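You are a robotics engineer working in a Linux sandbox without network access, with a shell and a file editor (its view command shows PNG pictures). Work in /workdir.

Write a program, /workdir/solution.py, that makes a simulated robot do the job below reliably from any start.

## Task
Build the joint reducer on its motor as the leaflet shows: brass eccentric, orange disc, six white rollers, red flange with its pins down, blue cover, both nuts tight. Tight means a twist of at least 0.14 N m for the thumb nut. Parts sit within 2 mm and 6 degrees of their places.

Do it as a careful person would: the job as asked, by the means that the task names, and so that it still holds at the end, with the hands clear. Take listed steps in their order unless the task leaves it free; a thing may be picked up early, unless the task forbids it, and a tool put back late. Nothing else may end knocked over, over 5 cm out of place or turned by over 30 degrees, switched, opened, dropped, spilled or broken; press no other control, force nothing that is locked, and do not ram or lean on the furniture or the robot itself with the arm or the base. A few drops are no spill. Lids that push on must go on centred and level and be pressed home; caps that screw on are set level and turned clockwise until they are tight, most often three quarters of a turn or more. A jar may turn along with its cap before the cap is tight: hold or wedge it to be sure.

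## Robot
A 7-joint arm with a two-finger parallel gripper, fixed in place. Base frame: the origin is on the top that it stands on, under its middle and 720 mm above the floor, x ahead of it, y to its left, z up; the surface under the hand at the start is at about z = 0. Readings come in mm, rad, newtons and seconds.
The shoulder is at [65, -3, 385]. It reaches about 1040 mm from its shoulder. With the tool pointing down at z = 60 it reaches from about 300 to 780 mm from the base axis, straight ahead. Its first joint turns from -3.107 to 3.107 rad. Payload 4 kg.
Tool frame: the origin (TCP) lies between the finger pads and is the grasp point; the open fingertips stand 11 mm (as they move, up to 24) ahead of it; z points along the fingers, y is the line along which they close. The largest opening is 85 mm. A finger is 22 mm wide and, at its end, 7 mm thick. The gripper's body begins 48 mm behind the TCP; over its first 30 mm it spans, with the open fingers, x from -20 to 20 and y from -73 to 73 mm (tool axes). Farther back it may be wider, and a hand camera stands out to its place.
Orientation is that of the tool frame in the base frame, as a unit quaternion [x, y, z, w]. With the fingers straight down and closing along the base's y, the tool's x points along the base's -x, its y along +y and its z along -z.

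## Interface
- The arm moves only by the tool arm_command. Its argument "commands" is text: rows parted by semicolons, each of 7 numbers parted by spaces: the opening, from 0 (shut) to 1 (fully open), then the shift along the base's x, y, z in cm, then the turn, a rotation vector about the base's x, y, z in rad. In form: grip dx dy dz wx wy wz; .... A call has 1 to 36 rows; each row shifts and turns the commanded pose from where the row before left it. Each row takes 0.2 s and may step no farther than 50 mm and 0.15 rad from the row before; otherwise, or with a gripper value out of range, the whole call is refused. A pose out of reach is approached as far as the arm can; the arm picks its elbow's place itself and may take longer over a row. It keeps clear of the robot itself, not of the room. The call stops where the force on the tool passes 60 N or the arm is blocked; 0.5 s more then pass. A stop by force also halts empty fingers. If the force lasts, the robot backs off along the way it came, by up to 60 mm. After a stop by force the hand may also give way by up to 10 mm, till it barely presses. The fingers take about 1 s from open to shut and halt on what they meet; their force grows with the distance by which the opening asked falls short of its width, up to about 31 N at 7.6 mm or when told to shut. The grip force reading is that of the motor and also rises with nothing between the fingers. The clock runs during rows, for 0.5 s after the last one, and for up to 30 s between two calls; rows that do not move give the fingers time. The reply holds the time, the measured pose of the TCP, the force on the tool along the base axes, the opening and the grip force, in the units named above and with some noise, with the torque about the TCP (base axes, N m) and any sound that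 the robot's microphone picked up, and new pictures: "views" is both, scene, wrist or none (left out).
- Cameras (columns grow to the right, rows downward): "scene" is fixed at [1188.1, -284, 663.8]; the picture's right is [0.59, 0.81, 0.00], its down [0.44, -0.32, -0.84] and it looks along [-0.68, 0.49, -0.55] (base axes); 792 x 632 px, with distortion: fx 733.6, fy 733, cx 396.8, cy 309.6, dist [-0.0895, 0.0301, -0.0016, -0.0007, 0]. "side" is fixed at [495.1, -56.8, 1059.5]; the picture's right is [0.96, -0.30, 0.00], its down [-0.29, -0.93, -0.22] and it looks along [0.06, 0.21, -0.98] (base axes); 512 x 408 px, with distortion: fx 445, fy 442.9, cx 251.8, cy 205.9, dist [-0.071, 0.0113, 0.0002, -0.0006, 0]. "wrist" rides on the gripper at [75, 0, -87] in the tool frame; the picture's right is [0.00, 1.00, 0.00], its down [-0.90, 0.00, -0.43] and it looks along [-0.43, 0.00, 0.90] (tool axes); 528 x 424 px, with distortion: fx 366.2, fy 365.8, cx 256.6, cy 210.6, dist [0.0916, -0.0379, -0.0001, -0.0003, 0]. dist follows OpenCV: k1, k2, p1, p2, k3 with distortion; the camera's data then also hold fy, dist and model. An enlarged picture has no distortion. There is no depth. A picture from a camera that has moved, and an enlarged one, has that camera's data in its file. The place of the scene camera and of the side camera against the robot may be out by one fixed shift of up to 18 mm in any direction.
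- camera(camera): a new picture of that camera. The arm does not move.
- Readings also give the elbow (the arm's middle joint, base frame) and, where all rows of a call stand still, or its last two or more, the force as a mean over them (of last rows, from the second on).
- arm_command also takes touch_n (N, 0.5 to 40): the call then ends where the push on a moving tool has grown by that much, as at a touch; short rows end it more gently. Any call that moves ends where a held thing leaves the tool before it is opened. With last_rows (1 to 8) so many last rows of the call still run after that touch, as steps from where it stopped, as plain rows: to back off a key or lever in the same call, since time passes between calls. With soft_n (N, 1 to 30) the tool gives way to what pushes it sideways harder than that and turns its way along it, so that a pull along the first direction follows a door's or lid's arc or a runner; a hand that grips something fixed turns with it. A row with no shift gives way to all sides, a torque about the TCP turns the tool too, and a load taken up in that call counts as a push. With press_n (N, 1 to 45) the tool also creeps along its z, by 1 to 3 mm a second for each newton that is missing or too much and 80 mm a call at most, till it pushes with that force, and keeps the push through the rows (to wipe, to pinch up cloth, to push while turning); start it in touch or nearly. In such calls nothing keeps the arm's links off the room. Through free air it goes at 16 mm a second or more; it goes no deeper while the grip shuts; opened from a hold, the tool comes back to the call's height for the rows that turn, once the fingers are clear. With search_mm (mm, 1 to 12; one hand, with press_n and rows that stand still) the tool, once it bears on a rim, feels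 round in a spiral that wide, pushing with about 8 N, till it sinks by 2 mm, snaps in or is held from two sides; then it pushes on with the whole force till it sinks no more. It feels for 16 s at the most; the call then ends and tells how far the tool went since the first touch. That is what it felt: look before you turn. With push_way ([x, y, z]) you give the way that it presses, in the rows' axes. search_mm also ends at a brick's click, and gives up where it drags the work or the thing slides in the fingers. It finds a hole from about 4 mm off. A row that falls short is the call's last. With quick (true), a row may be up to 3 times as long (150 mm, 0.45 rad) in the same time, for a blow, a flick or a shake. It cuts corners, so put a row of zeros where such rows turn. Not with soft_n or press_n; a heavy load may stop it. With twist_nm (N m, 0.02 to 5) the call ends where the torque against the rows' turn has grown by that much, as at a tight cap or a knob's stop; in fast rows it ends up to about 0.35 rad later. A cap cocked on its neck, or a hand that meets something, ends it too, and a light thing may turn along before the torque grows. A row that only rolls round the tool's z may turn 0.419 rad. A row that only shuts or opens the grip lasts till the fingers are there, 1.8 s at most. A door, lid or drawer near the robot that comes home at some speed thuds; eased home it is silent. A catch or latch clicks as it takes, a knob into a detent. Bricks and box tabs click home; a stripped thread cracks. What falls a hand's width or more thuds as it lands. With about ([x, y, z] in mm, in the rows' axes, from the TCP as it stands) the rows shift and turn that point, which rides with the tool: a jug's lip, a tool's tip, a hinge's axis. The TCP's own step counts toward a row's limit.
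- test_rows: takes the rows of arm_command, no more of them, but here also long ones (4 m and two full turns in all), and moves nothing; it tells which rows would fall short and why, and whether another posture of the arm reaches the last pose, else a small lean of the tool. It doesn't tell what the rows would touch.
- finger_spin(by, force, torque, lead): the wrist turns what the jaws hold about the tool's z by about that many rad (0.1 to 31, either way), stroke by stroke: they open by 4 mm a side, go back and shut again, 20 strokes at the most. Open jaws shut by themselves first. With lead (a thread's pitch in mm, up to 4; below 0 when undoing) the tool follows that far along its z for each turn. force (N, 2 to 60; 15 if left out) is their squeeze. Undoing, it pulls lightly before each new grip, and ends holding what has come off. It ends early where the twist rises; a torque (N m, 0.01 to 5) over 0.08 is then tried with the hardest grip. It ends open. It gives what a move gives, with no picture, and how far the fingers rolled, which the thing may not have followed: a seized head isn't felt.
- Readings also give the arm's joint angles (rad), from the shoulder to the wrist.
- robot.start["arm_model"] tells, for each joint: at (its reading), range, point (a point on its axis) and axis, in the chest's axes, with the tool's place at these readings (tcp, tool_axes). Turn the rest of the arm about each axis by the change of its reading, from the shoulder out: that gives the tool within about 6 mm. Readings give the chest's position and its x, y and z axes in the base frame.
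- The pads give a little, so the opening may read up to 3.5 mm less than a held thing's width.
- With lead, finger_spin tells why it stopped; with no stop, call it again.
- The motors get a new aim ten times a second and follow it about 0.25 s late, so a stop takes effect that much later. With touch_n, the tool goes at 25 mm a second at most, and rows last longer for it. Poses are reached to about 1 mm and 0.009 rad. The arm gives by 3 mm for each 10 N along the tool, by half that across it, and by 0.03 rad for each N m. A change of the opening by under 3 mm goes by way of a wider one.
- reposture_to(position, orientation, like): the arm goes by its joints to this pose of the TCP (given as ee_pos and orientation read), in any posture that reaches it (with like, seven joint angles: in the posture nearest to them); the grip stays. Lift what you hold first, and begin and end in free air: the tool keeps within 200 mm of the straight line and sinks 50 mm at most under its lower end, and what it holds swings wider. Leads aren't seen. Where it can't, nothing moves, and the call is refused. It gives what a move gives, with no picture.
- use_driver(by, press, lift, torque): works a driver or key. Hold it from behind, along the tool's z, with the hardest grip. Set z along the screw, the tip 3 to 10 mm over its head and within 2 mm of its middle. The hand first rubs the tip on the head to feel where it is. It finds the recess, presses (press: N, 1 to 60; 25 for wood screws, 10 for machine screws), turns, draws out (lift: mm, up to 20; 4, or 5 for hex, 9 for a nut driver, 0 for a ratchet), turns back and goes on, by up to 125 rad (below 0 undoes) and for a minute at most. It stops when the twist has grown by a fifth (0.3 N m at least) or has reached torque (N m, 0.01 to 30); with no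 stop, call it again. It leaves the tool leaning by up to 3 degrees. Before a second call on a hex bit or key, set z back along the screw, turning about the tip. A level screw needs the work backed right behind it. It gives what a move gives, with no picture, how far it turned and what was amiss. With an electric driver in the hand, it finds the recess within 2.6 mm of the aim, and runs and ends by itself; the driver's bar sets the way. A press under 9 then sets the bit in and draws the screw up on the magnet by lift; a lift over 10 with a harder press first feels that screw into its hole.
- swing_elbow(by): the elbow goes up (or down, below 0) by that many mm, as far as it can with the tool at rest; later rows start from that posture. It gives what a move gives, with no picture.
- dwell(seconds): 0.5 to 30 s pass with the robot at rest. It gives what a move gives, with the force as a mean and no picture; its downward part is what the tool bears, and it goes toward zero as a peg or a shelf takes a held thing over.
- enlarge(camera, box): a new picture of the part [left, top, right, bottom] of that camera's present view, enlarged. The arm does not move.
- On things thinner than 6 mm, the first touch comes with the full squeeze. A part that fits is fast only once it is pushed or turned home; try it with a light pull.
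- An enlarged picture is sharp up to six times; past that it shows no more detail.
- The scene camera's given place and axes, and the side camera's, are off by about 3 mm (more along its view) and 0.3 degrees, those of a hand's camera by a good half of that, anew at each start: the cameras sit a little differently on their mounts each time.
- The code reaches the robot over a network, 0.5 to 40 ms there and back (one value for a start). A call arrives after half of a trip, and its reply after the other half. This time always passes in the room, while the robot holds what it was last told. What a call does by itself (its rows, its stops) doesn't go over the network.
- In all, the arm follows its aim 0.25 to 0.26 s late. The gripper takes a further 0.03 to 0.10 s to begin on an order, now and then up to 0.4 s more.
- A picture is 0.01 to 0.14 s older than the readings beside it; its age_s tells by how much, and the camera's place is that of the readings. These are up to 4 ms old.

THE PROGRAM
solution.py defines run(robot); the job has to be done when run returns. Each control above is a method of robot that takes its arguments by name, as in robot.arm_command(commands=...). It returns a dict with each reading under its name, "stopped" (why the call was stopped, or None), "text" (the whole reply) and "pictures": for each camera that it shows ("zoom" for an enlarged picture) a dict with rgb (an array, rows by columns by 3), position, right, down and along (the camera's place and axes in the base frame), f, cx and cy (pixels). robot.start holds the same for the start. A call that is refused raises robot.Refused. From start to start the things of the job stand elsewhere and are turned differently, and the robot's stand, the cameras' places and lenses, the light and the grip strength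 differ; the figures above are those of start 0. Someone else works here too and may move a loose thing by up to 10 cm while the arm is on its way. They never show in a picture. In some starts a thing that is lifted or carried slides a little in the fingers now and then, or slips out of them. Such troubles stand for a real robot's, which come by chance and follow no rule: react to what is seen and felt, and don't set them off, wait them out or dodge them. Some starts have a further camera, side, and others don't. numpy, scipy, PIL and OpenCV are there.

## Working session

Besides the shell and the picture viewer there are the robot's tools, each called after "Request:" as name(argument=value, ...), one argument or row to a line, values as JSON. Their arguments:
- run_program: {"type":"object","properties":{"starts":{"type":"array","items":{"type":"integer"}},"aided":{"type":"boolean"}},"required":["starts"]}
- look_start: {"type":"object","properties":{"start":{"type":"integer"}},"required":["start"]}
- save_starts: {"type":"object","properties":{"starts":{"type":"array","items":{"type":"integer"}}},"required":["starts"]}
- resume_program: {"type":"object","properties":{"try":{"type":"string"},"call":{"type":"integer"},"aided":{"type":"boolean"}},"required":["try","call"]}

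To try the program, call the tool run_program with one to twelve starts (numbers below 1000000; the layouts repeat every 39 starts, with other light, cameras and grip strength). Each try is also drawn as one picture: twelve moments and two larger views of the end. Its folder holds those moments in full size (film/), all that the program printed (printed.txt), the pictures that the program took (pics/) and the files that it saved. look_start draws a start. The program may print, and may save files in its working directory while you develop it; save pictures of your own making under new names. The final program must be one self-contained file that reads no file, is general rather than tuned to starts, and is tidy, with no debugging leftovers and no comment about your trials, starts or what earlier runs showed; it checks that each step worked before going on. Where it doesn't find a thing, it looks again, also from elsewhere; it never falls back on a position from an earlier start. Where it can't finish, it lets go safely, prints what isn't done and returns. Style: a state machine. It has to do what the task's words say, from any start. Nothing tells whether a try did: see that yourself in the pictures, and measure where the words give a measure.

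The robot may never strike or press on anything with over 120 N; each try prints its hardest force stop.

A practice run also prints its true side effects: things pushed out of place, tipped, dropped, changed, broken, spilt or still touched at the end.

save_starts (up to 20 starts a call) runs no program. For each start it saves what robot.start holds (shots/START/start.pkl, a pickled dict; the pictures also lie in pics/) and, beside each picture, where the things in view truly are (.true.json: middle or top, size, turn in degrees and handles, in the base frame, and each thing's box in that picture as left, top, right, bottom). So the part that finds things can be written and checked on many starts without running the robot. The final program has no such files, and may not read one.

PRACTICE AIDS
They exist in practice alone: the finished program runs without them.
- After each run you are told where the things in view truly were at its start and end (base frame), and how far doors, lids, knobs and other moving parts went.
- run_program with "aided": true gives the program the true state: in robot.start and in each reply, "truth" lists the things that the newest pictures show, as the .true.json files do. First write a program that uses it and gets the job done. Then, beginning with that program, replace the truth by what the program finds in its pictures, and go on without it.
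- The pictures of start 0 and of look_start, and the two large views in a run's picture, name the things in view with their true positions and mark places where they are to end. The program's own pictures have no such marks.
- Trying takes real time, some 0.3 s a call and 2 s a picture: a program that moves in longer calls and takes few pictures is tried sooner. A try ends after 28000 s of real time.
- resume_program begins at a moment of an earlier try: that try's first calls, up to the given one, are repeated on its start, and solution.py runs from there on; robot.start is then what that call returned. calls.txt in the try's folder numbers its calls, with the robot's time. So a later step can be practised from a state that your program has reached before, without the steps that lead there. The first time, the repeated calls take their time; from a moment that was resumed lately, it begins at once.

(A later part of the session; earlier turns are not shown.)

View /workdir/my/b.png

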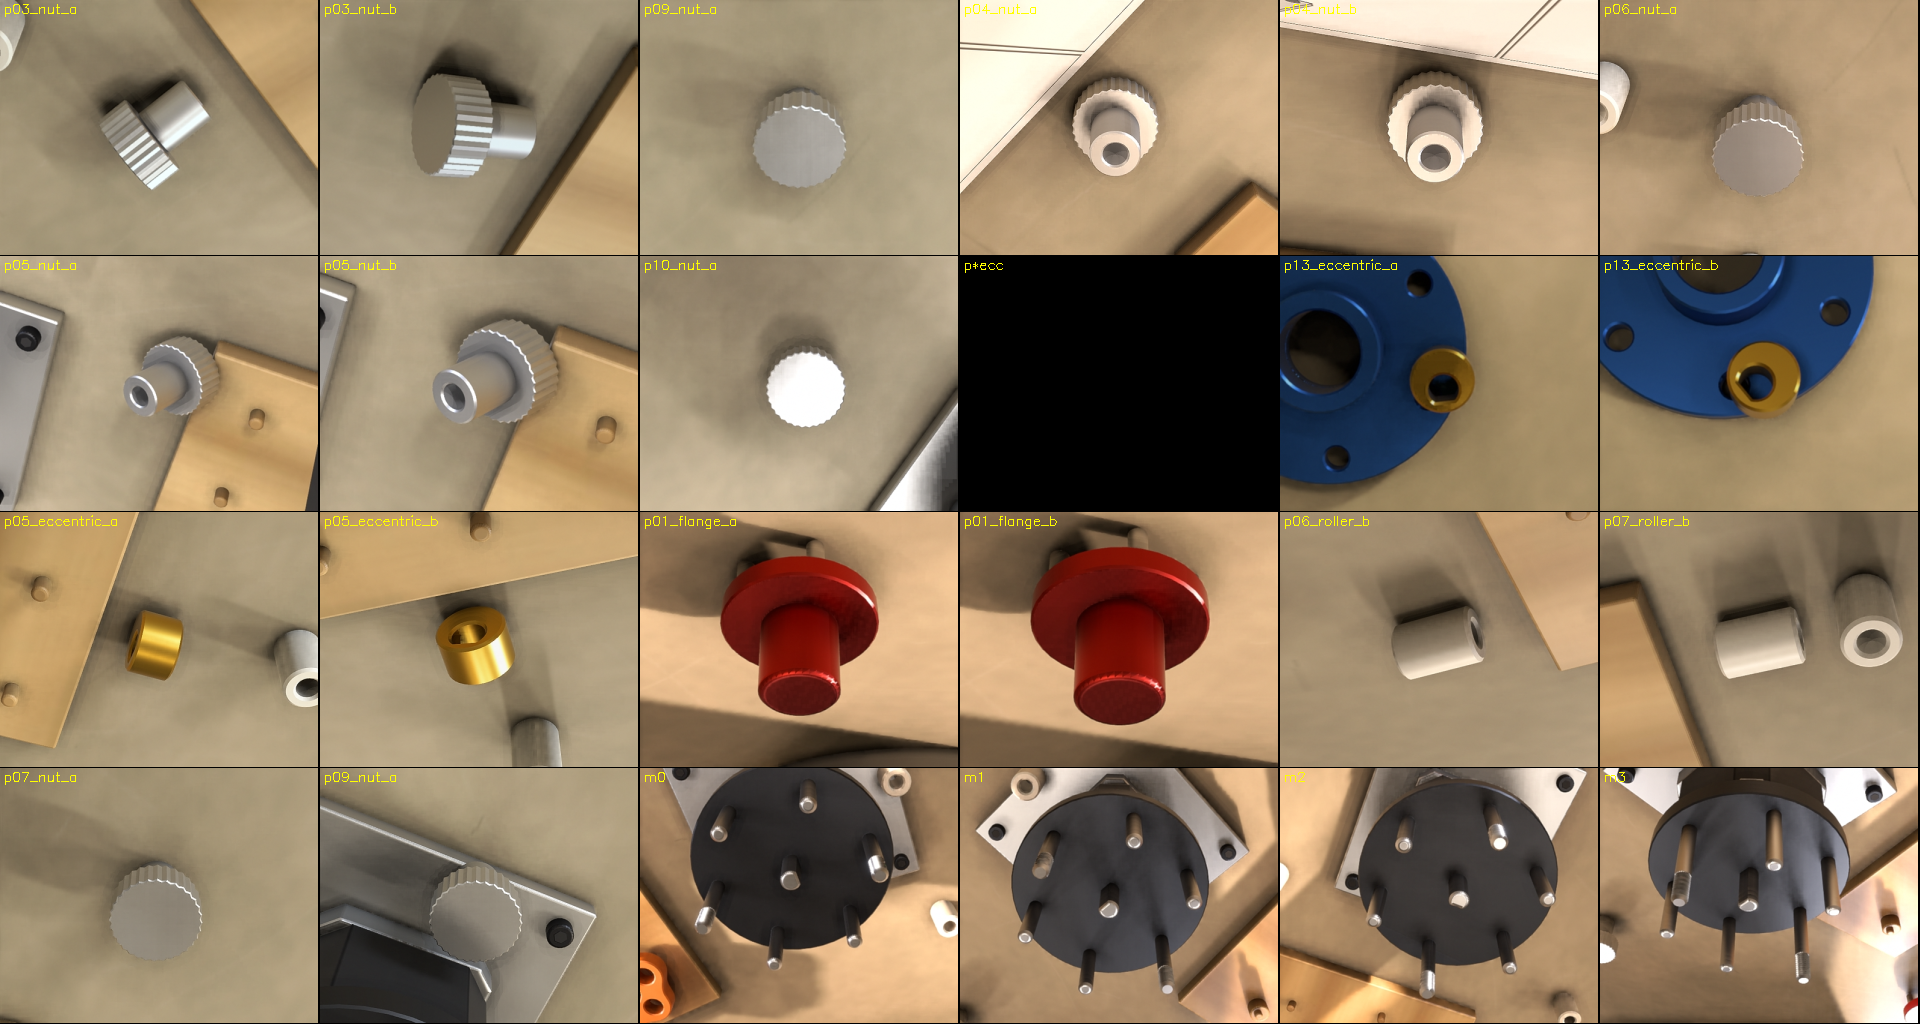

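```bash
cd /workdir
for s in 22 7 20; do echo $s; grep ^go runs/008_start$s/log.txt | sed -e 's/err.*None//' -e 's/  */ /g' | awk '{print}' | cut -c1-120 | sed -n '1,16p'; done
```

```text
22
go [623.95 178.58 330.3 ] q [0.55, 0.485, 0.375, 1.581, -0.298, 0.726, 0.243] pred [525.73 0. 0.7 0. ]
go [557.2 175.91 331.56] q [-0.251, 0.754, -0.838, 2.529, -0.248, -1.292, 0.562] pred [237.64 -3.13 1.21 -3.14]
go [653.7 266.33 328.11] q [0.92, 1.581, 2.1, 1.915, 0.726, -2.051, 3.061] pred [439.67 1.73 0.44 0.75]
go [512.2 317.46 328.32] q [0.923, 1.581, 2.108, 1.909, 0.737, -2.049, 3.06] pred [440.76 1.7 0.42 0.72]
go [481.56 149.13 332.7 ] q [0.923, 1.581, 2.108, 1.909, 0.735, -2.049, 3.06] pred [440.85 1.7 0.42 0.72]
go [611.28 37.57 328.32] q [0.922, 1.583, 2.117, 1.902, 0.744, -2.047, 3.06] pred [442.42 1.67 0.41 0.7 ]
go [689.1 166.34 328.11] q [0.918, 1.613, 2.164, 1.899, 0.731, -2.049, 3.061] pred [443.81 1.67 0.37 0.72]
go [661.88 225.72 188.06] q [0.918, 1.616, 2.171, 1.888, 0.735, -2.046, 3.065] pred [446.07 1.64 0.36 0.71]
go [683.54 220.63 188.06] q [0.915, 1.62, 2.176, 1.876, 0.74, -2.042, 3.07] pred [449.96 1.59 0.35 0.67]
go [669.91 203.06 188.06] q [0.766, 1.436, 1.747, 1.005, 1.59, -1.792, 1.731] pred [651.72 0. 1.18 -1.98]
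go [651.54 209.31 186.75] q [0.37, 0.77, 0.054, 1.513, 3.061, -0.538, 3.061] pred [540.12 0.01 0.54 -0.14]
go [400.79 249.29 101.87] q [0.417, 0.75, 0.073, 1.553, 3.081, -0.557, 3.044] pred [529.8 -0.03 0.55 -0.17]
7
go [530.18 223.23 329.2 ] q [0.635, 0.374, 0.489, 1.801, -0.698, 0.796, 1.211] pred [468.26 0.45 0.7 0.99]
go [435.86 205.55 331.56] q [-0.106, 0.264, -0.55, 2.531, -3.056, 0.576, -0.876] pred [238.78 2.83 0.6 -1.14]
go [516.67 310.24 328.11] q [0.236, 0.387, -0.086, 2.089, -1.646, 0.503, 1.546] pred [380.26 1.65 0.53 1.54]
go [368.82 338.09 328.32] q [1.169, 0.222, 0.545, 1.979, -0.487, 0.679, 0.127] pred [418.04 0.28 0.63 -0.08]
go [365.47 167.03 332.7 ] q [1.077, 0.094, 0.644, 2.059, -0.093, 0.864, 0.113] pred [394.87 0.01 0.86 0.01]
go [511.36 77.64 328.32] q [0.874, 0.264, 0.733, 1.984, -0.068, 0.595, 0.421] pred [417.39 -0.29 0.62 0.06]
go [567.6 217.19 328.11] q [1.463, 0.571, 1.089, 2.094, 0.019, 0.021, -0.045] pred [386.09 -1.61 0.54 -1.5 ]
go [531.24 271.46 188.06] q [0.374, 0.787, -0.243, 1.435, 0.206, 0.949, 1.833] pred [556.7 0.01 0.94 1.99]
go [553.43 269.9 188.06] q [0.658, 0.819, 0.297, 1.374, -0.262, 0.99, 0.195] pred [574.19 0. 0.97 0. ]
go [542.78 250.37 188.06] q [0.901, 0.874, 0.778, 1.47, -0.66, 1.073, -1.48] pred [554.86 -0. 0.92 -1.98]
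go [586.39 287.94 174.92] q [0.539, 1.347, 0.318, 0.283, -0.283, 1.934, 0.054] pred [728.32 -0.01 1.92 0. ]
go [257.9 334.85 100.71] q [1.175, 0.773, 0.202, 1.909, -0.236, 0.637, 0.222] pred [435.11 0. 0.62 -0. ]
go [417.44 232.35 101.87] q [0.764, 0.812, 0.291, 1.813, -0.337, 0.681, 0.307] pred [462.76 0.01 0.65 0.01]
go [436.53 436.74 100.49] q [0.998, 0.974, 0.26, 1.356, -0.286, 0.85, 0.202] pred [578.06 0. 0.83 -0. ]
go [425.72 439.06 100.49] q [0.883, 0.951, 0.019, 1.384, -0.014, 0.803, 0.995] pred [570.32 -0.01 0.8 0.98]
go [472.47 207.27 105.79] q [0.67, 0.822, 0.318, 1.761, -0.375, 0.682, 0.326] pred [477.64 0.01 0.64 0. ]
20
go [ -93.52 -268.69 329.2 ] q [-0.229, -0.483, -0.182, 2.436, 0.188, 1.162, 0.454] pred [271.07 -0.27 1.22 0.2 ]
go [ 24.77 -189.94 331.56] q [-0.099, -0.387, -0.124, 2.412, 0.23, 1.215, 0.403] pred [279.32 -0.27 1.24 0.28]
go [ -64.13 -217.11 342.51] q [0.183, -0.426, 0.019, 2.443, 0.302, 1.255, 0.122] pred [270.58 -0.29 1.25 0.13]
go [ 124.68 -237.75 334.77] q [-0.557, -0.476, 0.737, 2.443, 0.185, 0.691, -0.661] pred [276.15 0.48 0.79 0.2 ]
go [ 30.55 -158.81 340.89] q [-0.557, -0.536, 0.67, 2.353, 0.363, 1.215, -0.712] pred [304.46 0.01 1.09 0.01]
go [ -85.63 -198.75 334.77] q [-0.553, -0.515, 0.735, 2.443, 0.829, 1.203, -0.812] pred [275.67 -0.48 0.8 -0.21]
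go [ 98.02 -247.19 342.51] q [-0.548, -0.414, 0.532, 2.52, 0.846, 1.14, -1.049] pred [250.56 -0.69 0.86 -0.7 ]
go [ 15.56 -305.51 188.06] q [0.504, -0.888, 1.752, 2.29, 1.108, 1.026, 0.792] pred [327.58 -0. 0.49 1.95]
go [ 0.33 -321.72 188.06] q [0.648, -0.583, 2.21, 2.229, 0.77, 0.686, -0.75] pred [345.24 0. 0.52 -0. ]
go [ -8.07 -301.13 188.06] q [0.937, -0.412, 2.728, 2.278, 0.328, 0.506, -2.22] pred [326.34 0.01 0.49 -1.94]
go [ -6.52 -358.66 174.92] q [0.78, -0.97, 2.169, 1.721, 0.672, 1.312, -0.62] pred [492.86 -0. 1.12 0. ]
go [173.87 174.77 92.16] q [0.642, -0.721, 1.874, 2.531, 0.984, 0.836, -0.469] pred [251.89 -0.07 0.44 0.62]
go [238.83 172.67 91.62] q [0.742, -0.555, 2.124, 2.527, 0.84, 0.654, -0.216] pred [252.34 -0.07 0.45 0.64]
```

```bash
cd /workdir && ls && cat src/a_base.py src/b_arm.py
```

```text
dev
my
pics
runs
shots
solution.py
src
start0
"""Builds the joint reducer on its motor: eccentric, disc, six rollers, flange, cover, two thumb nuts.

Lengths are in mm and angles in rad, in the robot's base frame unless said otherwise.
"""
from dataclasses import dataclass, field, replace

import cv2
import numpy as np
from scipy import ndimage, optimize
from scipy.spatial.transform import Rotation

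TAU = 2 * np.pi
UP = np.array([0.0, 0.0, 1.0])


class Trouble(Exception):
    """A step did not work out; the state machine decides what to do about it."""


# ---------------------------------------------------------------- geometry

def unit(v):
    v = np.asarray(v, float)
    return v / np.maximum(np.linalg.norm(v, axis=-1, keepdims=True), 1e-9)


def wrap(angle, period=TAU):
    return (angle + period / 2) % period - period / 2


def turn(vector):
    return Rotation.from_rotvec(vector).as_matrix()


def turn_z(angle):
    return turn(UP * angle)


def turn_of(matrix):
    return Rotation.from_matrix(matrix).as_rotvec()


def flat(angle):
    """The level unit vector at this azimuth."""
    return np.array([np.cos(angle), np.sin(angle), 0.0])


def azimuth(v):
    return np.arctan2(v[1], v[0])


def angle_between(a, b):
    return np.arctan2(np.linalg.norm(np.cross(a, b)), np.dot(a, b))


def swing(a, b):
    """The shortest turn, as a rotation vector, that takes direction a to b."""
    axis = np.cross(a, b)
    if np.linalg.norm(axis) < 1e-9:
        axis = np.cross(a, flat(1.0))
    return unit(axis) * angle_between(a, b)


def apart(a, b):
    """The level distance between two points."""
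    return np.hypot(a[0] - b[0], a[1] - b[1])


def at_height(point, z):
    return np.array([point[0], point[1], z], float)


@dataclass(frozen=True)
class Pose:
    p: np.ndarray
    R: np.ndarray = field(default_factory=lambda: np.eye(3))

    def __matmul__(self, other):
        if isinstance(other, Pose):
            return Pose(self.p + self.R @ other.p, self.R @ other.R)
        return self.p + np.asarray(other, float) @ self.R.T

    def inverse(self):
        return Pose(-self.R.T @ self.p, self.R.T)

    def shifted(self, by):
        return Pose(self.p + by, self.R)

    def turned(self, vector):
        return Pose(self.p, turn(vector) @ self.R)

    @property
    def axis(self):
        return self.R[:, 2]

    @property
    def yaw(self):
        """The turn about the vertical that is left once the z axis is swung to the vertical."""
        vertical = UP if self.axis[2] >= 0 else -UP
        return azimuth(turn(swing(self.axis, vertical)) @ self.R[:, 0])


# ---------------------------------------------------------------- arm

UPPER_ARM, FOREARM, HAND_LENGTH = 420.8, 314.4, 309.5
FULL_OPENING = 85.0
CAMERA_SLANT = 0.4447
CAMERA_IN_TOOL = Pose(np.array([75.0, 0.0, -87.0]), turn([0, -CAMERA_SLANT, 0]) @ turn_z(np.pi / 2))


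def tool_turn(heading, lean=0.0):
    """Fingers down with the camera's side toward heading; lean swings the fingertips that way too."""
    return turn_z(heading) @ turn([0, -lean, 0]) @ np.diag([1.0, -1.0, -1.0])


class Arm:
    """Moves the tool along checked paths and keeps the latest readings."""

    def __init__(self, robot):
        self.robot = robot
        self.note(robot.start)
        model = robot.start["arm_model"]
        self.shoulder = np.array(robot.start["chest position"]) + at_height(model["point"][0], 0)
        self.opening = FULL_OPENING

    def note(self, reply):
        self.reply = reply
        self.pose = Pose(np.array(reply["ee_pos"], float), Rotation.from_quat(reply["orientation"]).as_matrix())
        self.force = np.array(reply["force"], float)
        self.width = reply["gripper_width"]
        self.joints = reply["joint angles"]
        return reply

    def bearing(self, point):
        return azimuth(point - self.shoulder)

    def posture(self, pose):
        """With the elbow up: the wrist's distance from the shoulder and the three wrist joints' angles."""
        line = pose.p - HAND_LENGTH * pose.axis - self.shoulder
        reach = np.linalg.norm(line)
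        cosine = (FOREARM ** 2 + reach ** 2 - UPPER_ARM ** 2) / (2 * FOREARM * reach)
        normal = flat(azimuth(line) + np.pi / 2)
        forearm = turn(normal * np.arccos(np.clip(cosine, -1, 1))) @ line / reach
        hinge = unit(np.cross(forearm, pose.axis))
        twist = np.arctan2(np.cross(normal, hinge) @ forearm, normal @ hinge)
        roll = np.arctan2(np.cross(hinge, pose.R[:, 1]) @ pose.axis, -hinge @ pose.R[:, 1])
        return reach, twist, angle_between(forearm, pose.axis), roll

    def ease(self, pose):
        """How far a pose is from the arm's limits: 1 or more is comfortable, below 0 is out of reach."""
        reach, twist, bend, roll = self.posture(pose)
        wrist = pose.p - HAND_LENGTH * pose.axis
        return min((728 - reach) / 25, (reach - 255) / 40, (apart(wrist, self.shoulder) - 130) / 60,
                   (2.2 - abs(twist)) / 0.5, (1.97 - bend) / 0.2, (bend - 0.4) / 0.25, (2.85 - abs(roll)) / 0.5)

    def path(self, start, goal, step):
        """Poses from start to goal, with the tool rolling the way that its last joint allows."""
        leans = [swing(-UP, pose.axis) for pose in (start, goal)]
        first, last = (azimuth(turn(-lean) @ pose.R[:, 0]) for lean, pose in zip(leans, (start, goal)))
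        expected = self.posture(goal)[3] - self.posture(start)[3] + wrap(self.bearing(goal.p) - self.bearing(start.p))
        roll = expected + wrap(last - first - expected)
        angle = abs(roll) + np.linalg.norm(leans[1] - leans[0])
        count = int(max(1, np.ceil(np.linalg.norm(goal.p - start.p) / step), np.ceil(angle / 0.14)))
        return [Pose(start.p + t * (goal.p - start.p),
                     turn(leans[0] + t * (leans[1] - leans[0])) @ tool_turn(first + t * roll))
                for t in np.arange(1, count + 1) / count]

    def send(self, rows, **options):
        """Runs rows of (shift, turn) with the present opening."""
        grip = self.opening / FULL_OPENING
        text = "; ".join(" ".join(f"{x:.5f}" for x in (grip, *np.divide(shift, 10), *spin)) for shift, spin in rows)
        return self.note(self.robot.arm_command(commands=text, **options))

    def follow(self, goals, step=45.0, **options):
        """Goes through the goal poses; returns why it was stopped, or None."""
        poses = [self.pose]
        for goal in goals:
            poses += self.path(poses[-1], goal, step)
        rows = [(b.p - a.p, turn_of(b.R @ a.R.T)) for a, b in zip(poses, poses[1:])]
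        for i in range(0, len(rows), 36):
            stopped = self.send(rows[i:i + 36], **options)["stopped"]
            if stopped:
                return stopped
        return None

    def grip(self, opening):
        self.opening = float(np.clip(opening, 0, FULL_OPENING))
        self.send([(np.zeros(3), np.zeros(3))])
        return self.width
```

```bash
cd /workdir && cat dev/collect.py && cat dev/build.py dev/mont.py && ls runs runs/007_start0 | head -150
```

```text
import json,functools
LOG=open('log.txt','w'); print=functools.partial(print,file=LOG,flush=True)
np.set_printoptions(precision=2,suppress=True,linewidth=200)
def undist(p):
    if 'dist' not in p: return p['rgb']
    K=np.array([[p['f'],0,p['cx']],[0,p['fy'],p['cy']],[0,0,1]]); K2=K.copy();K2[1,1]=p['f']
    return cv2.undistort(p['rgb'],K,np.array(p['dist']),None,K2)
def motor_guesses(p,zz=62,rs=(58,75)):
    g=np.log(cv2.GaussianBlur(undist(p).astype(np.float32).max(2),(0,0),1.2)+8)
    U,V=np.meshgrid(np.arange(0,g.shape[1],2.),np.arange(0,g.shape[0],2.))
    d=p['along']+((U-p['cx'])/p['f'])[...,None]*p['right']+((V-p['cy'])/p['f'])[...,None]*p['down']
    t=(zz-p['position'][2])/np.minimum(d[...,2],-1e-3); P=p['position']+t[...,None]*d
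    k=p['f']/t
    def at(r,a):
        return cv2.remap(g,(U+k*r*np.cos(a)).astype(np.float32),(V+k*r*np.sin(a)).astype(np.float32),cv2.INTER_LINEAR,borderMode=cv2.BORDER_REPLICATE)
    ang=np.arange(20)*np.pi/10
    dark=np.percentile([at(r,a) for a in ang for r in(13,26)],65,axis=0)
    ring=np.percentile([np.maximum(at(rs[0],a),at(rs[1],a)) for a in ang],10,axis=0)
    s=ring-dark
    X,Y=P[...,0],P[...,1]
    rr=np.hypot(X-60,Y); s[(rr<230)|(rr>820)]=-9
    out=[]
    for k in range(3):
        i=np.unravel_index(s.argmax(),s.shape); out.append(np.array([X[i],Y[i],s[i]])); s[np.hypot(X-X[i],Y-Y[i])<120]=-9
    return out
def run(robot):
    arm=Arm(robot); log=[]; truth={}
    def save(name,r,key):
        p=r['pictures'][key]; cv2.imwrite(name+'.png',p['rgb'][:,:,::-1])
        json.dump({**{k:np.array(v).tolist() for k,v in p.items() if k!='rgb'},'p':arm.pose.p.tolist(),'R':arm.pose.R.tolist(),'truth':r.get('truth')},open(name+'.json','w'))
        for t in r.get('truth') or []:
            truth[(t['name'],tuple(t['centre']))]=t
        return p
    def zoom(name,P,half):
        d=(arm.pose@CAMERA_IN_TOOL).inverse()@P; u=256.6+366.2*d[0]/d[2]; v=210.6+366.2*d[1]/d[2]; h=max(35,half*366/d[2])
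        save(name,robot.enlarge(camera='wrist',box=[int(max(0,u-h*1.245)),int(max(0,v-h)),int(min(528,u+h*1.245)),int(min(424,v+h))]),'zoom')
    def go(poses):
        st=arm.follow(poses); e=arm.pose.p-poses[-1].p
        po=arm.posture(arm.pose)
        print('go',poses[-1].p,'err',e,np.degrees(turn_of(arm.pose.R@poses[-1].R.T)),st,'q',arm.joints,'pred',np.array(po))
    def cam_pose(C,P,heading):
        a=unit(P-C); R=turn(swing(-UP,a))@tool_turn(heading,CAMERA_SLANT)
        return Pose(C-R@CAMERA_IN_TOOL.p,R)
    def view(P,dist,off0=0.,hs=(0,.5,-.5)):
        best=None
        for dh in hs:
            for off in np.arange(-0.9,0.9,0.05):
                h=arm.bearing(P)+dh; R=tool_turn(h,CAMERA_SLANT+off)
                q=Pose(P-dist*(R@CAMERA_IN_TOOL.axis)-R@CAMERA_IN_TOOL.p,R)
                c=abs(off-off0)+0.1*abs(dh)-0.3*min(arm.ease(q),1)
                if arm.ease(q)>0 and (best is None or c<best[0]): best=(c,q)
        return best[1] if best else None
    def travel(q):
        z=max(170,q.p[2]); go([Pose(at_height(arm.pose.p,max(z,arm.pose.p[2])),arm.pose.R),Pose(at_height(q.p,z),q.R),q])
    gs=motor_guesses(robot.start['pictures']['scene']); g=gs[0]
    if g[2]<0.95 and gs[1][2]>0.7 and g[0]<200: g=gs[1]
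    M=at_height(g,0)
    go([Pose(at_height(arm.pose.p,max(350,arm.pose.p[2])),arm.pose.R),view(M,440)])
    p=save('s0',robot.camera(camera='wrist'),'wrist')
    gs=motor_guesses(p,76,(52,62)); g=min(gs,key=lambda g:apart(g,M)-100*g[2]); M=at_height(g,0); print('motor',gs)
    b=arm.bearing(M)
    for k in range(6):
        d=flat(b+k*TAU/6); P=M+270*d
        for r in range(140,-200,-20):
            q=cam_pose(M+r*d+UP*430,P,b)
            if arm.ease(q)>0.3: break
        go([q]); save(f's{k+1}',robot.camera(camera='wrist'),'wrist')
    T=at_height(M,90)
    for k,(dh,off) in enumerate([(2.0,-0.445),(0,-0.445),(-2.0,-0.445),(0,-0.85 if apart(M,arm.shoulder)<560 else -0.1)]):
        R=tool_turn(b+dh,CAMERA_SLANT+off); q=Pose(T-205*(R@CAMERA_IN_TOOL.axis)-R@CAMERA_IN_TOOL.p,R)
        go([q]); zoom(f'm{k}',T,50)
    n=0
    for t in sorted(truth.values(),key=lambda t:t['centre'][0]):
        nm=t['name'].split()[-1]
        if nm not in('eccentric','disc','flange','cover','roller','nut','relay'): continue
        P=np.array(t['centre']); n+=1
        if nm=='relay' or (nm=='roller' and not t['tilt'] and P[2]<12 and n%2): continue
        q=view(P,200,-0.445,hs=(0,))
        if q is None or apart(q.p,arm.shoulder)<200: print('no view',nm,P); continue
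        travel(q); zoom(f'p{n:02d}_{nm}_a',P,55 if nm=='cover' else 36)
        if nm in('flange','eccentric') or t['tilt']:
            q=view(P,260 if nm=='flange' else 200,-0.9 if nm=='flange' and apart(P,arm.shoulder)<450 else 0.9 if nm=='flange' else -0.445,hs=(0,) if nm=='flange' else (1.,-1.))
            if q is not None: travel(q); zoom(f'p{n:02d}_{nm}_b',P,32)
    json.dump(list(truth.values()),open('truth.json','w'))
import sys,glob
tail=sys.argv[1:] 
s=''.join(open(f).read() for f in sorted(glob.glob('/workdir/src/*.py')))
for t in tail: s+='\n\n'+open(t).read()
open('/workdir/solution.py','w').write(s)
#!/usr/bin/env python3
"""mont.py out cols width files...  : contact sheet"""
import sys,cv2,numpy as np,os
def mont(ims,cols,w,names=None):
    h=int(w*0.8); T=[]
    for i,im in enumerate(ims):
        if im is None: im=np.zeros((h,w,3),np.uint8)
        if im.ndim==2: im=cv2.cvtColor(im,cv2.COLOR_GRAY2BGR)
        k=min(w/im.shape[1],h/im.shape[0]); im=cv2.resize(im,(int(im.shape[1]*k),int(im.shape[0]*k)),interpolation=cv2.INTER_AREA if k<1 else cv2.INTER_CUBIC)
        t=np.zeros((h,w,3),np.uint8); t[:im.shape[0],:im.shape[1]]=im
        if names: cv2.putText(t,str(names[i]),(3,13),0,0.45,(0,255,255),1)
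        T.append(t)
    while len(T)%cols: T.append(np.zeros((h,w,3),np.uint8))
    return np.vstack([np.hstack(T[i:i+cols]) for i in range(0,len(T),cols)])
if __name__=='__main__':
    fs=sys.argv[4:]
    cv2.imwrite(sys.argv[1],mont([cv2.imread(f) for f in fs],int(sys.argv[2]),int(sys.argv[3]),[os.path.basename(f)[:-4] for f in fs]))
runs:
003_start1
004_start1
005_start1
006_start1
007_start0
007_start5
007_start9
008_start20
008_start22
008_start25
008_start26
008_start27
008_start3
008_start30
008_start36
008_start6
008_start7

runs/007_start0:
calls.txt
film
film.png
m0.json
m0.png
m0s.json
m0s.png
m1.json
m1.png
m2.json
m2.png
m3.json
m3.png
p02_roller_a.json
p02_roller_a.png
p02_roller_b.json
p02_roller_b.png
p04_roller_a.json
p04_roller_a.png
p06_nut_a.json
p06_nut_a.png
p08_flange_a.json
p08_flange_a.png
p08_flange_b.json
p08_flange_b.png
p09_nut_a.json
p09_nut_a.png
p10_disc_a.json
p10_disc_a.png
p12_eccentric_a.json
p12_eccentric_a.png
p12_eccentric_b.json
p12_eccentric_b.png
p13_cover_a.json
p13_cover_a.png
pics
printed.txt
s0.json
s0.png
s1.json
s1.png
s2.json
s2.png
s3.json
s3.png
s4.json
s4.png
s5.json
s5.png
s6.json
s6.png
solution.py
truth.json
```

View /workdir/start0/pics/000_scene.png

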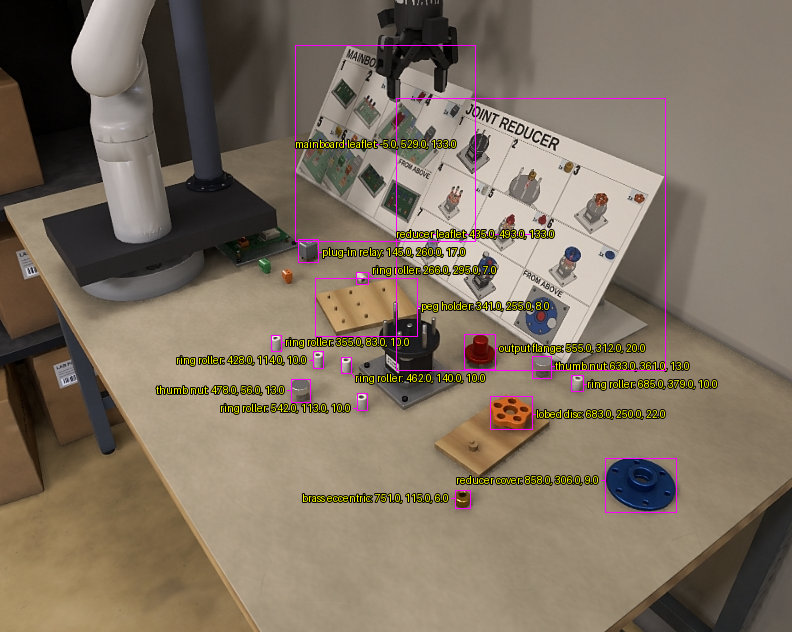

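```bash
cd /workdir && python3 dev/mont.py my/a.png 4 400 runs/007_start0/s[0-6].png runs/007_start0/m[0-3].png runs/007_start0/p08*.png runs/007_start0/p1*.png runs/007_start0/p02*a.png runs/007_start0/p06*.png && ls runs/003_start1 runs/004_start1 runs/005_start1 && cat runs/007_start0/truth.json | python3 -c "
import json,sys
for t in json.load(sys.stdin): print(t)"
```

```text
runs/003_start1:
calls.txt
film
film.png
leaf.png
leaf1.png
leaf2.png
leaf3.png
leaf4.png
motor.png
pics
printed.txt
solution.py

runs/004_start1:
calls.txt
cov0.json
cov0.png
disc0.json
disc0.png
disc1.json
disc1.png
ecc0.json
ecc0.png
ecc1.json
ecc1.png
film
film.png
fla0.json
fla0.png
fla1.json
fla1.png
m0.json
m0.png
m0s.json
m0s.png
m0w.json
m0w.png
m1.json
m1.png
m1s.json
m1s.png
m1w.json
m1w.png
m2.json
m2.png
m2s.json
m2s.png
m2w.json
m2w.png
m3.json
m3.png
m3s.json
m3s.png
m3w.json
m3w.png
m4.json
m4.png
m4s.json
m4s.png
m4w.json
m4w.png
nut0.json
nut0.png
nut1.json
nut1.png
pics
printed.txt
rol0.json
rol0.png
solution.py

runs/005_start1:
calls.txt
film
film.png
g0.json
g0.png
g1.json
g1.png
g2.json
g2.png
g3.json
g3.png
g4.json
g4.png
g5.json
g5.png
gw0.json
gw0.png
gw14.json
gw14.png
gw30.json
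gw30.png
pics
printed.txt
solution.py
{'name': 'brass eccentric', 'centre': [751.0, 115.0, 6.0], 'size': [18.0, 18.0, 12.0], 'yaw': -28.0, 'tilt': 0, 'foot_top_z': [0.0, 12.0]}
{'name': 'lobed disc', 'centre': [683.0, 250.0, 22.0], 'size': [53.0, 54.0, 10.0], 'yaw': 22.0, 'tilt': 0, 'foot_top_z': [17.0, 27.0]}
{'name': 'ring roller', 'centre': [462.0, 140.0, 10.0], 'size': [14.0, 13.0, 20.0], 'yaw': 73.0, 'tilt': 0, 'foot_top_z': [0.0, 20.0]}
{'name': 'ring roller', 'centre': [266.0, 295.0, 7.0], 'size': [14.0, 13.0, 20.0], 'yaw': -101.0, 'tilt': 90, 'foot_top_z': [-2.0, 15.0]}
{'name': 'ring roller', 'centre': [685.0, 379.0, 10.0], 'size': [14.0, 13.0, 20.0], 'yaw': 113.0, 'tilt': 0, 'foot_top_z': [0.0, 20.0]}
{'name': 'ring roller', 'centre': [355.0, 83.0, 10.0], 'size': [14.0, 13.0, 20.0], 'yaw': 11.0, 'tilt': 0, 'foot_top_z': [0.0, 20.0]}
{'name': 'ring roller', 'centre': [428.0, 114.0, 10.0], 'size': [14.0, 13.0, 20.0], 'yaw': -74.0, 'tilt': 0, 'foot_top_z': [0.0, 20.0]}
{'name': 'ring roller', 'centre': [542.0, 113.0, 10.0], 'size': [14.0, 13.0, 20.0], 'yaw': -31.0, 'tilt': 0, 'foot_top_z': [0.0, 20.0]}
{'name': 'output flange', 'centre': [555.0, 312.0, 20.0], 'size': [45.0, 43.0, 39.0], 'yaw': 3.0, 'tilt': 0, 'foot_top_z': [0.0, 39.0]}
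{'name': 'reducer cover', 'centre': [858.0, 306.0, 9.0], 'size': [82.0, 81.0, 18.0], 'yaw': 78.0, 'tilt': 0, 'foot_top_z': [0.0, 18.0]}
{'name': 'thumb nut', 'centre': [478.0, 56.0, 13.0], 'size': [25.0, 25.0, 26.0], 'yaw': -5.0, 'tilt': 0, 'foot_top_z': [0.0, 26.0]}
{'name': 'thumb nut', 'centre': [633.0, 361.0, 13.0], 'size': [25.0, 25.0, 26.0], 'yaw': 2.0, 'tilt': 0, 'foot_top_z': [0.0, 26.0]}
{'name': 'disc holder', 'centre': [689.0, 219.0, 11.0], 'size': [76.0, 140.0, 21.0], 'yaw': 7.0, 'tilt': 0, 'foot_top_z': [0.0, 21.0]}
{'name': 'peg holder', 'centre': [341.0, 255.0, 8.0], 'size': [116.0, 140.0, 15.0], 'yaw': -14.0, 'tilt': 0, 'foot_top_z': [0.0, 15.0]}
{'name': 'reducer leaflet', 'centre': [435.0, 493.0, 133.0], 'size': [420.0, 193.0, 265.0], 'yaw': 0.0, 'tilt': 0, 'foot_top_z': [0.0, 265.0]}
{'name': 'power connector', 'centre': [195.0, 190.0, 11.0], 'size': [15.0, 13.0, 21.0], 'yaw': -5.0, 'tilt': 0, 'foot_top_z': [0.0, 21.0]}
{'name': 'plug-in relay', 'centre': [145.0, 260.0, 17.0], 'size': [24.0, 26.0, 33.0], 'yaw': 6.0, 'tilt': 0, 'foot_top_z': [0.0, 33.0]}
{'name': 'motor connector', 'centre': [140.0, 175.0, 11.0], 'size': [20.0, 13.0, 21.0], 'yaw': 3.0, 'tilt': 0, 'foot_top_z': [0.0, 21.0]}
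```

View /workdir/my/a.png

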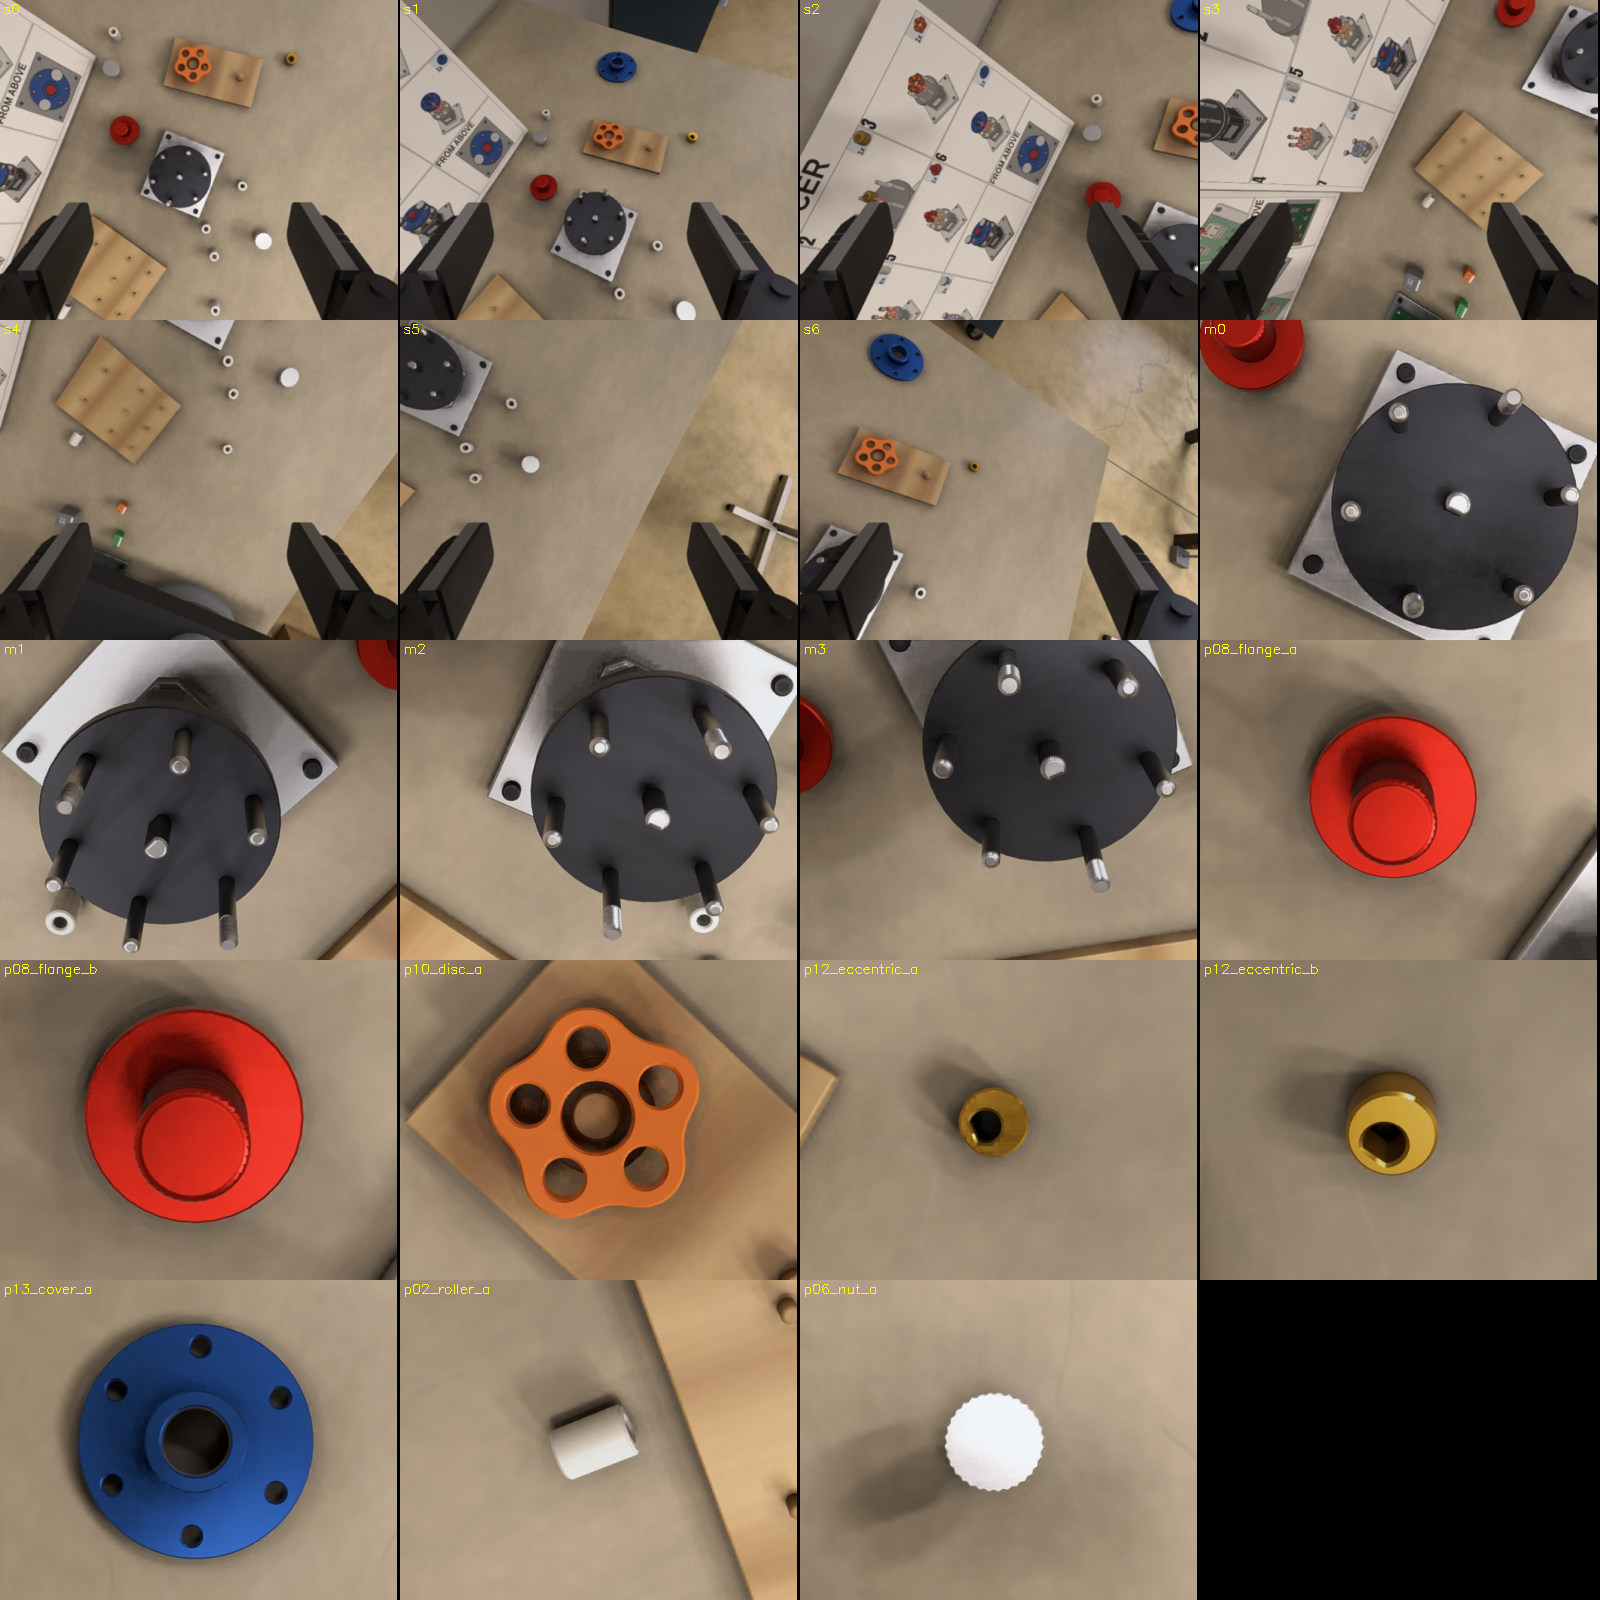

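```bash
cd /workdir && python3 dev/mont.py my/a.png 2 790 runs/003_start1/leaf[1-4].png && python3 dev/mont.py my/b.png 3 528 runs/004_start1/m[0-4].png runs/004_start1/m0s.png runs/004_start1/fla[01].png runs/004_start1/nut1.png && python3 -c "
import json
d=json.load(open('runs/004_start1/m0.json')); print(d)"
```

```text
{'position': [510.1, 213.4, 278.8], 'right': [-0.3946, 0.9189, 0.0008], 'down': [0.9189, 0.3946, 0.0035], 'along': [0.0029, 0.0021, -1.0], 'f': 827.5, 'cx': 261.9, 'cy': 226.0, 'age_s': 0.021, 'p': [538.4, 224.4, 168.0], 'R': [[-0.8316673982316456, -0.3957789867208458, -0.38947186341098583], [-0.35744431524018166, 0.9183433502743117, -0.1699383785653794], [0.4249269351560133, -0.0021177056389161675, -0.9052251737008554]]}
```

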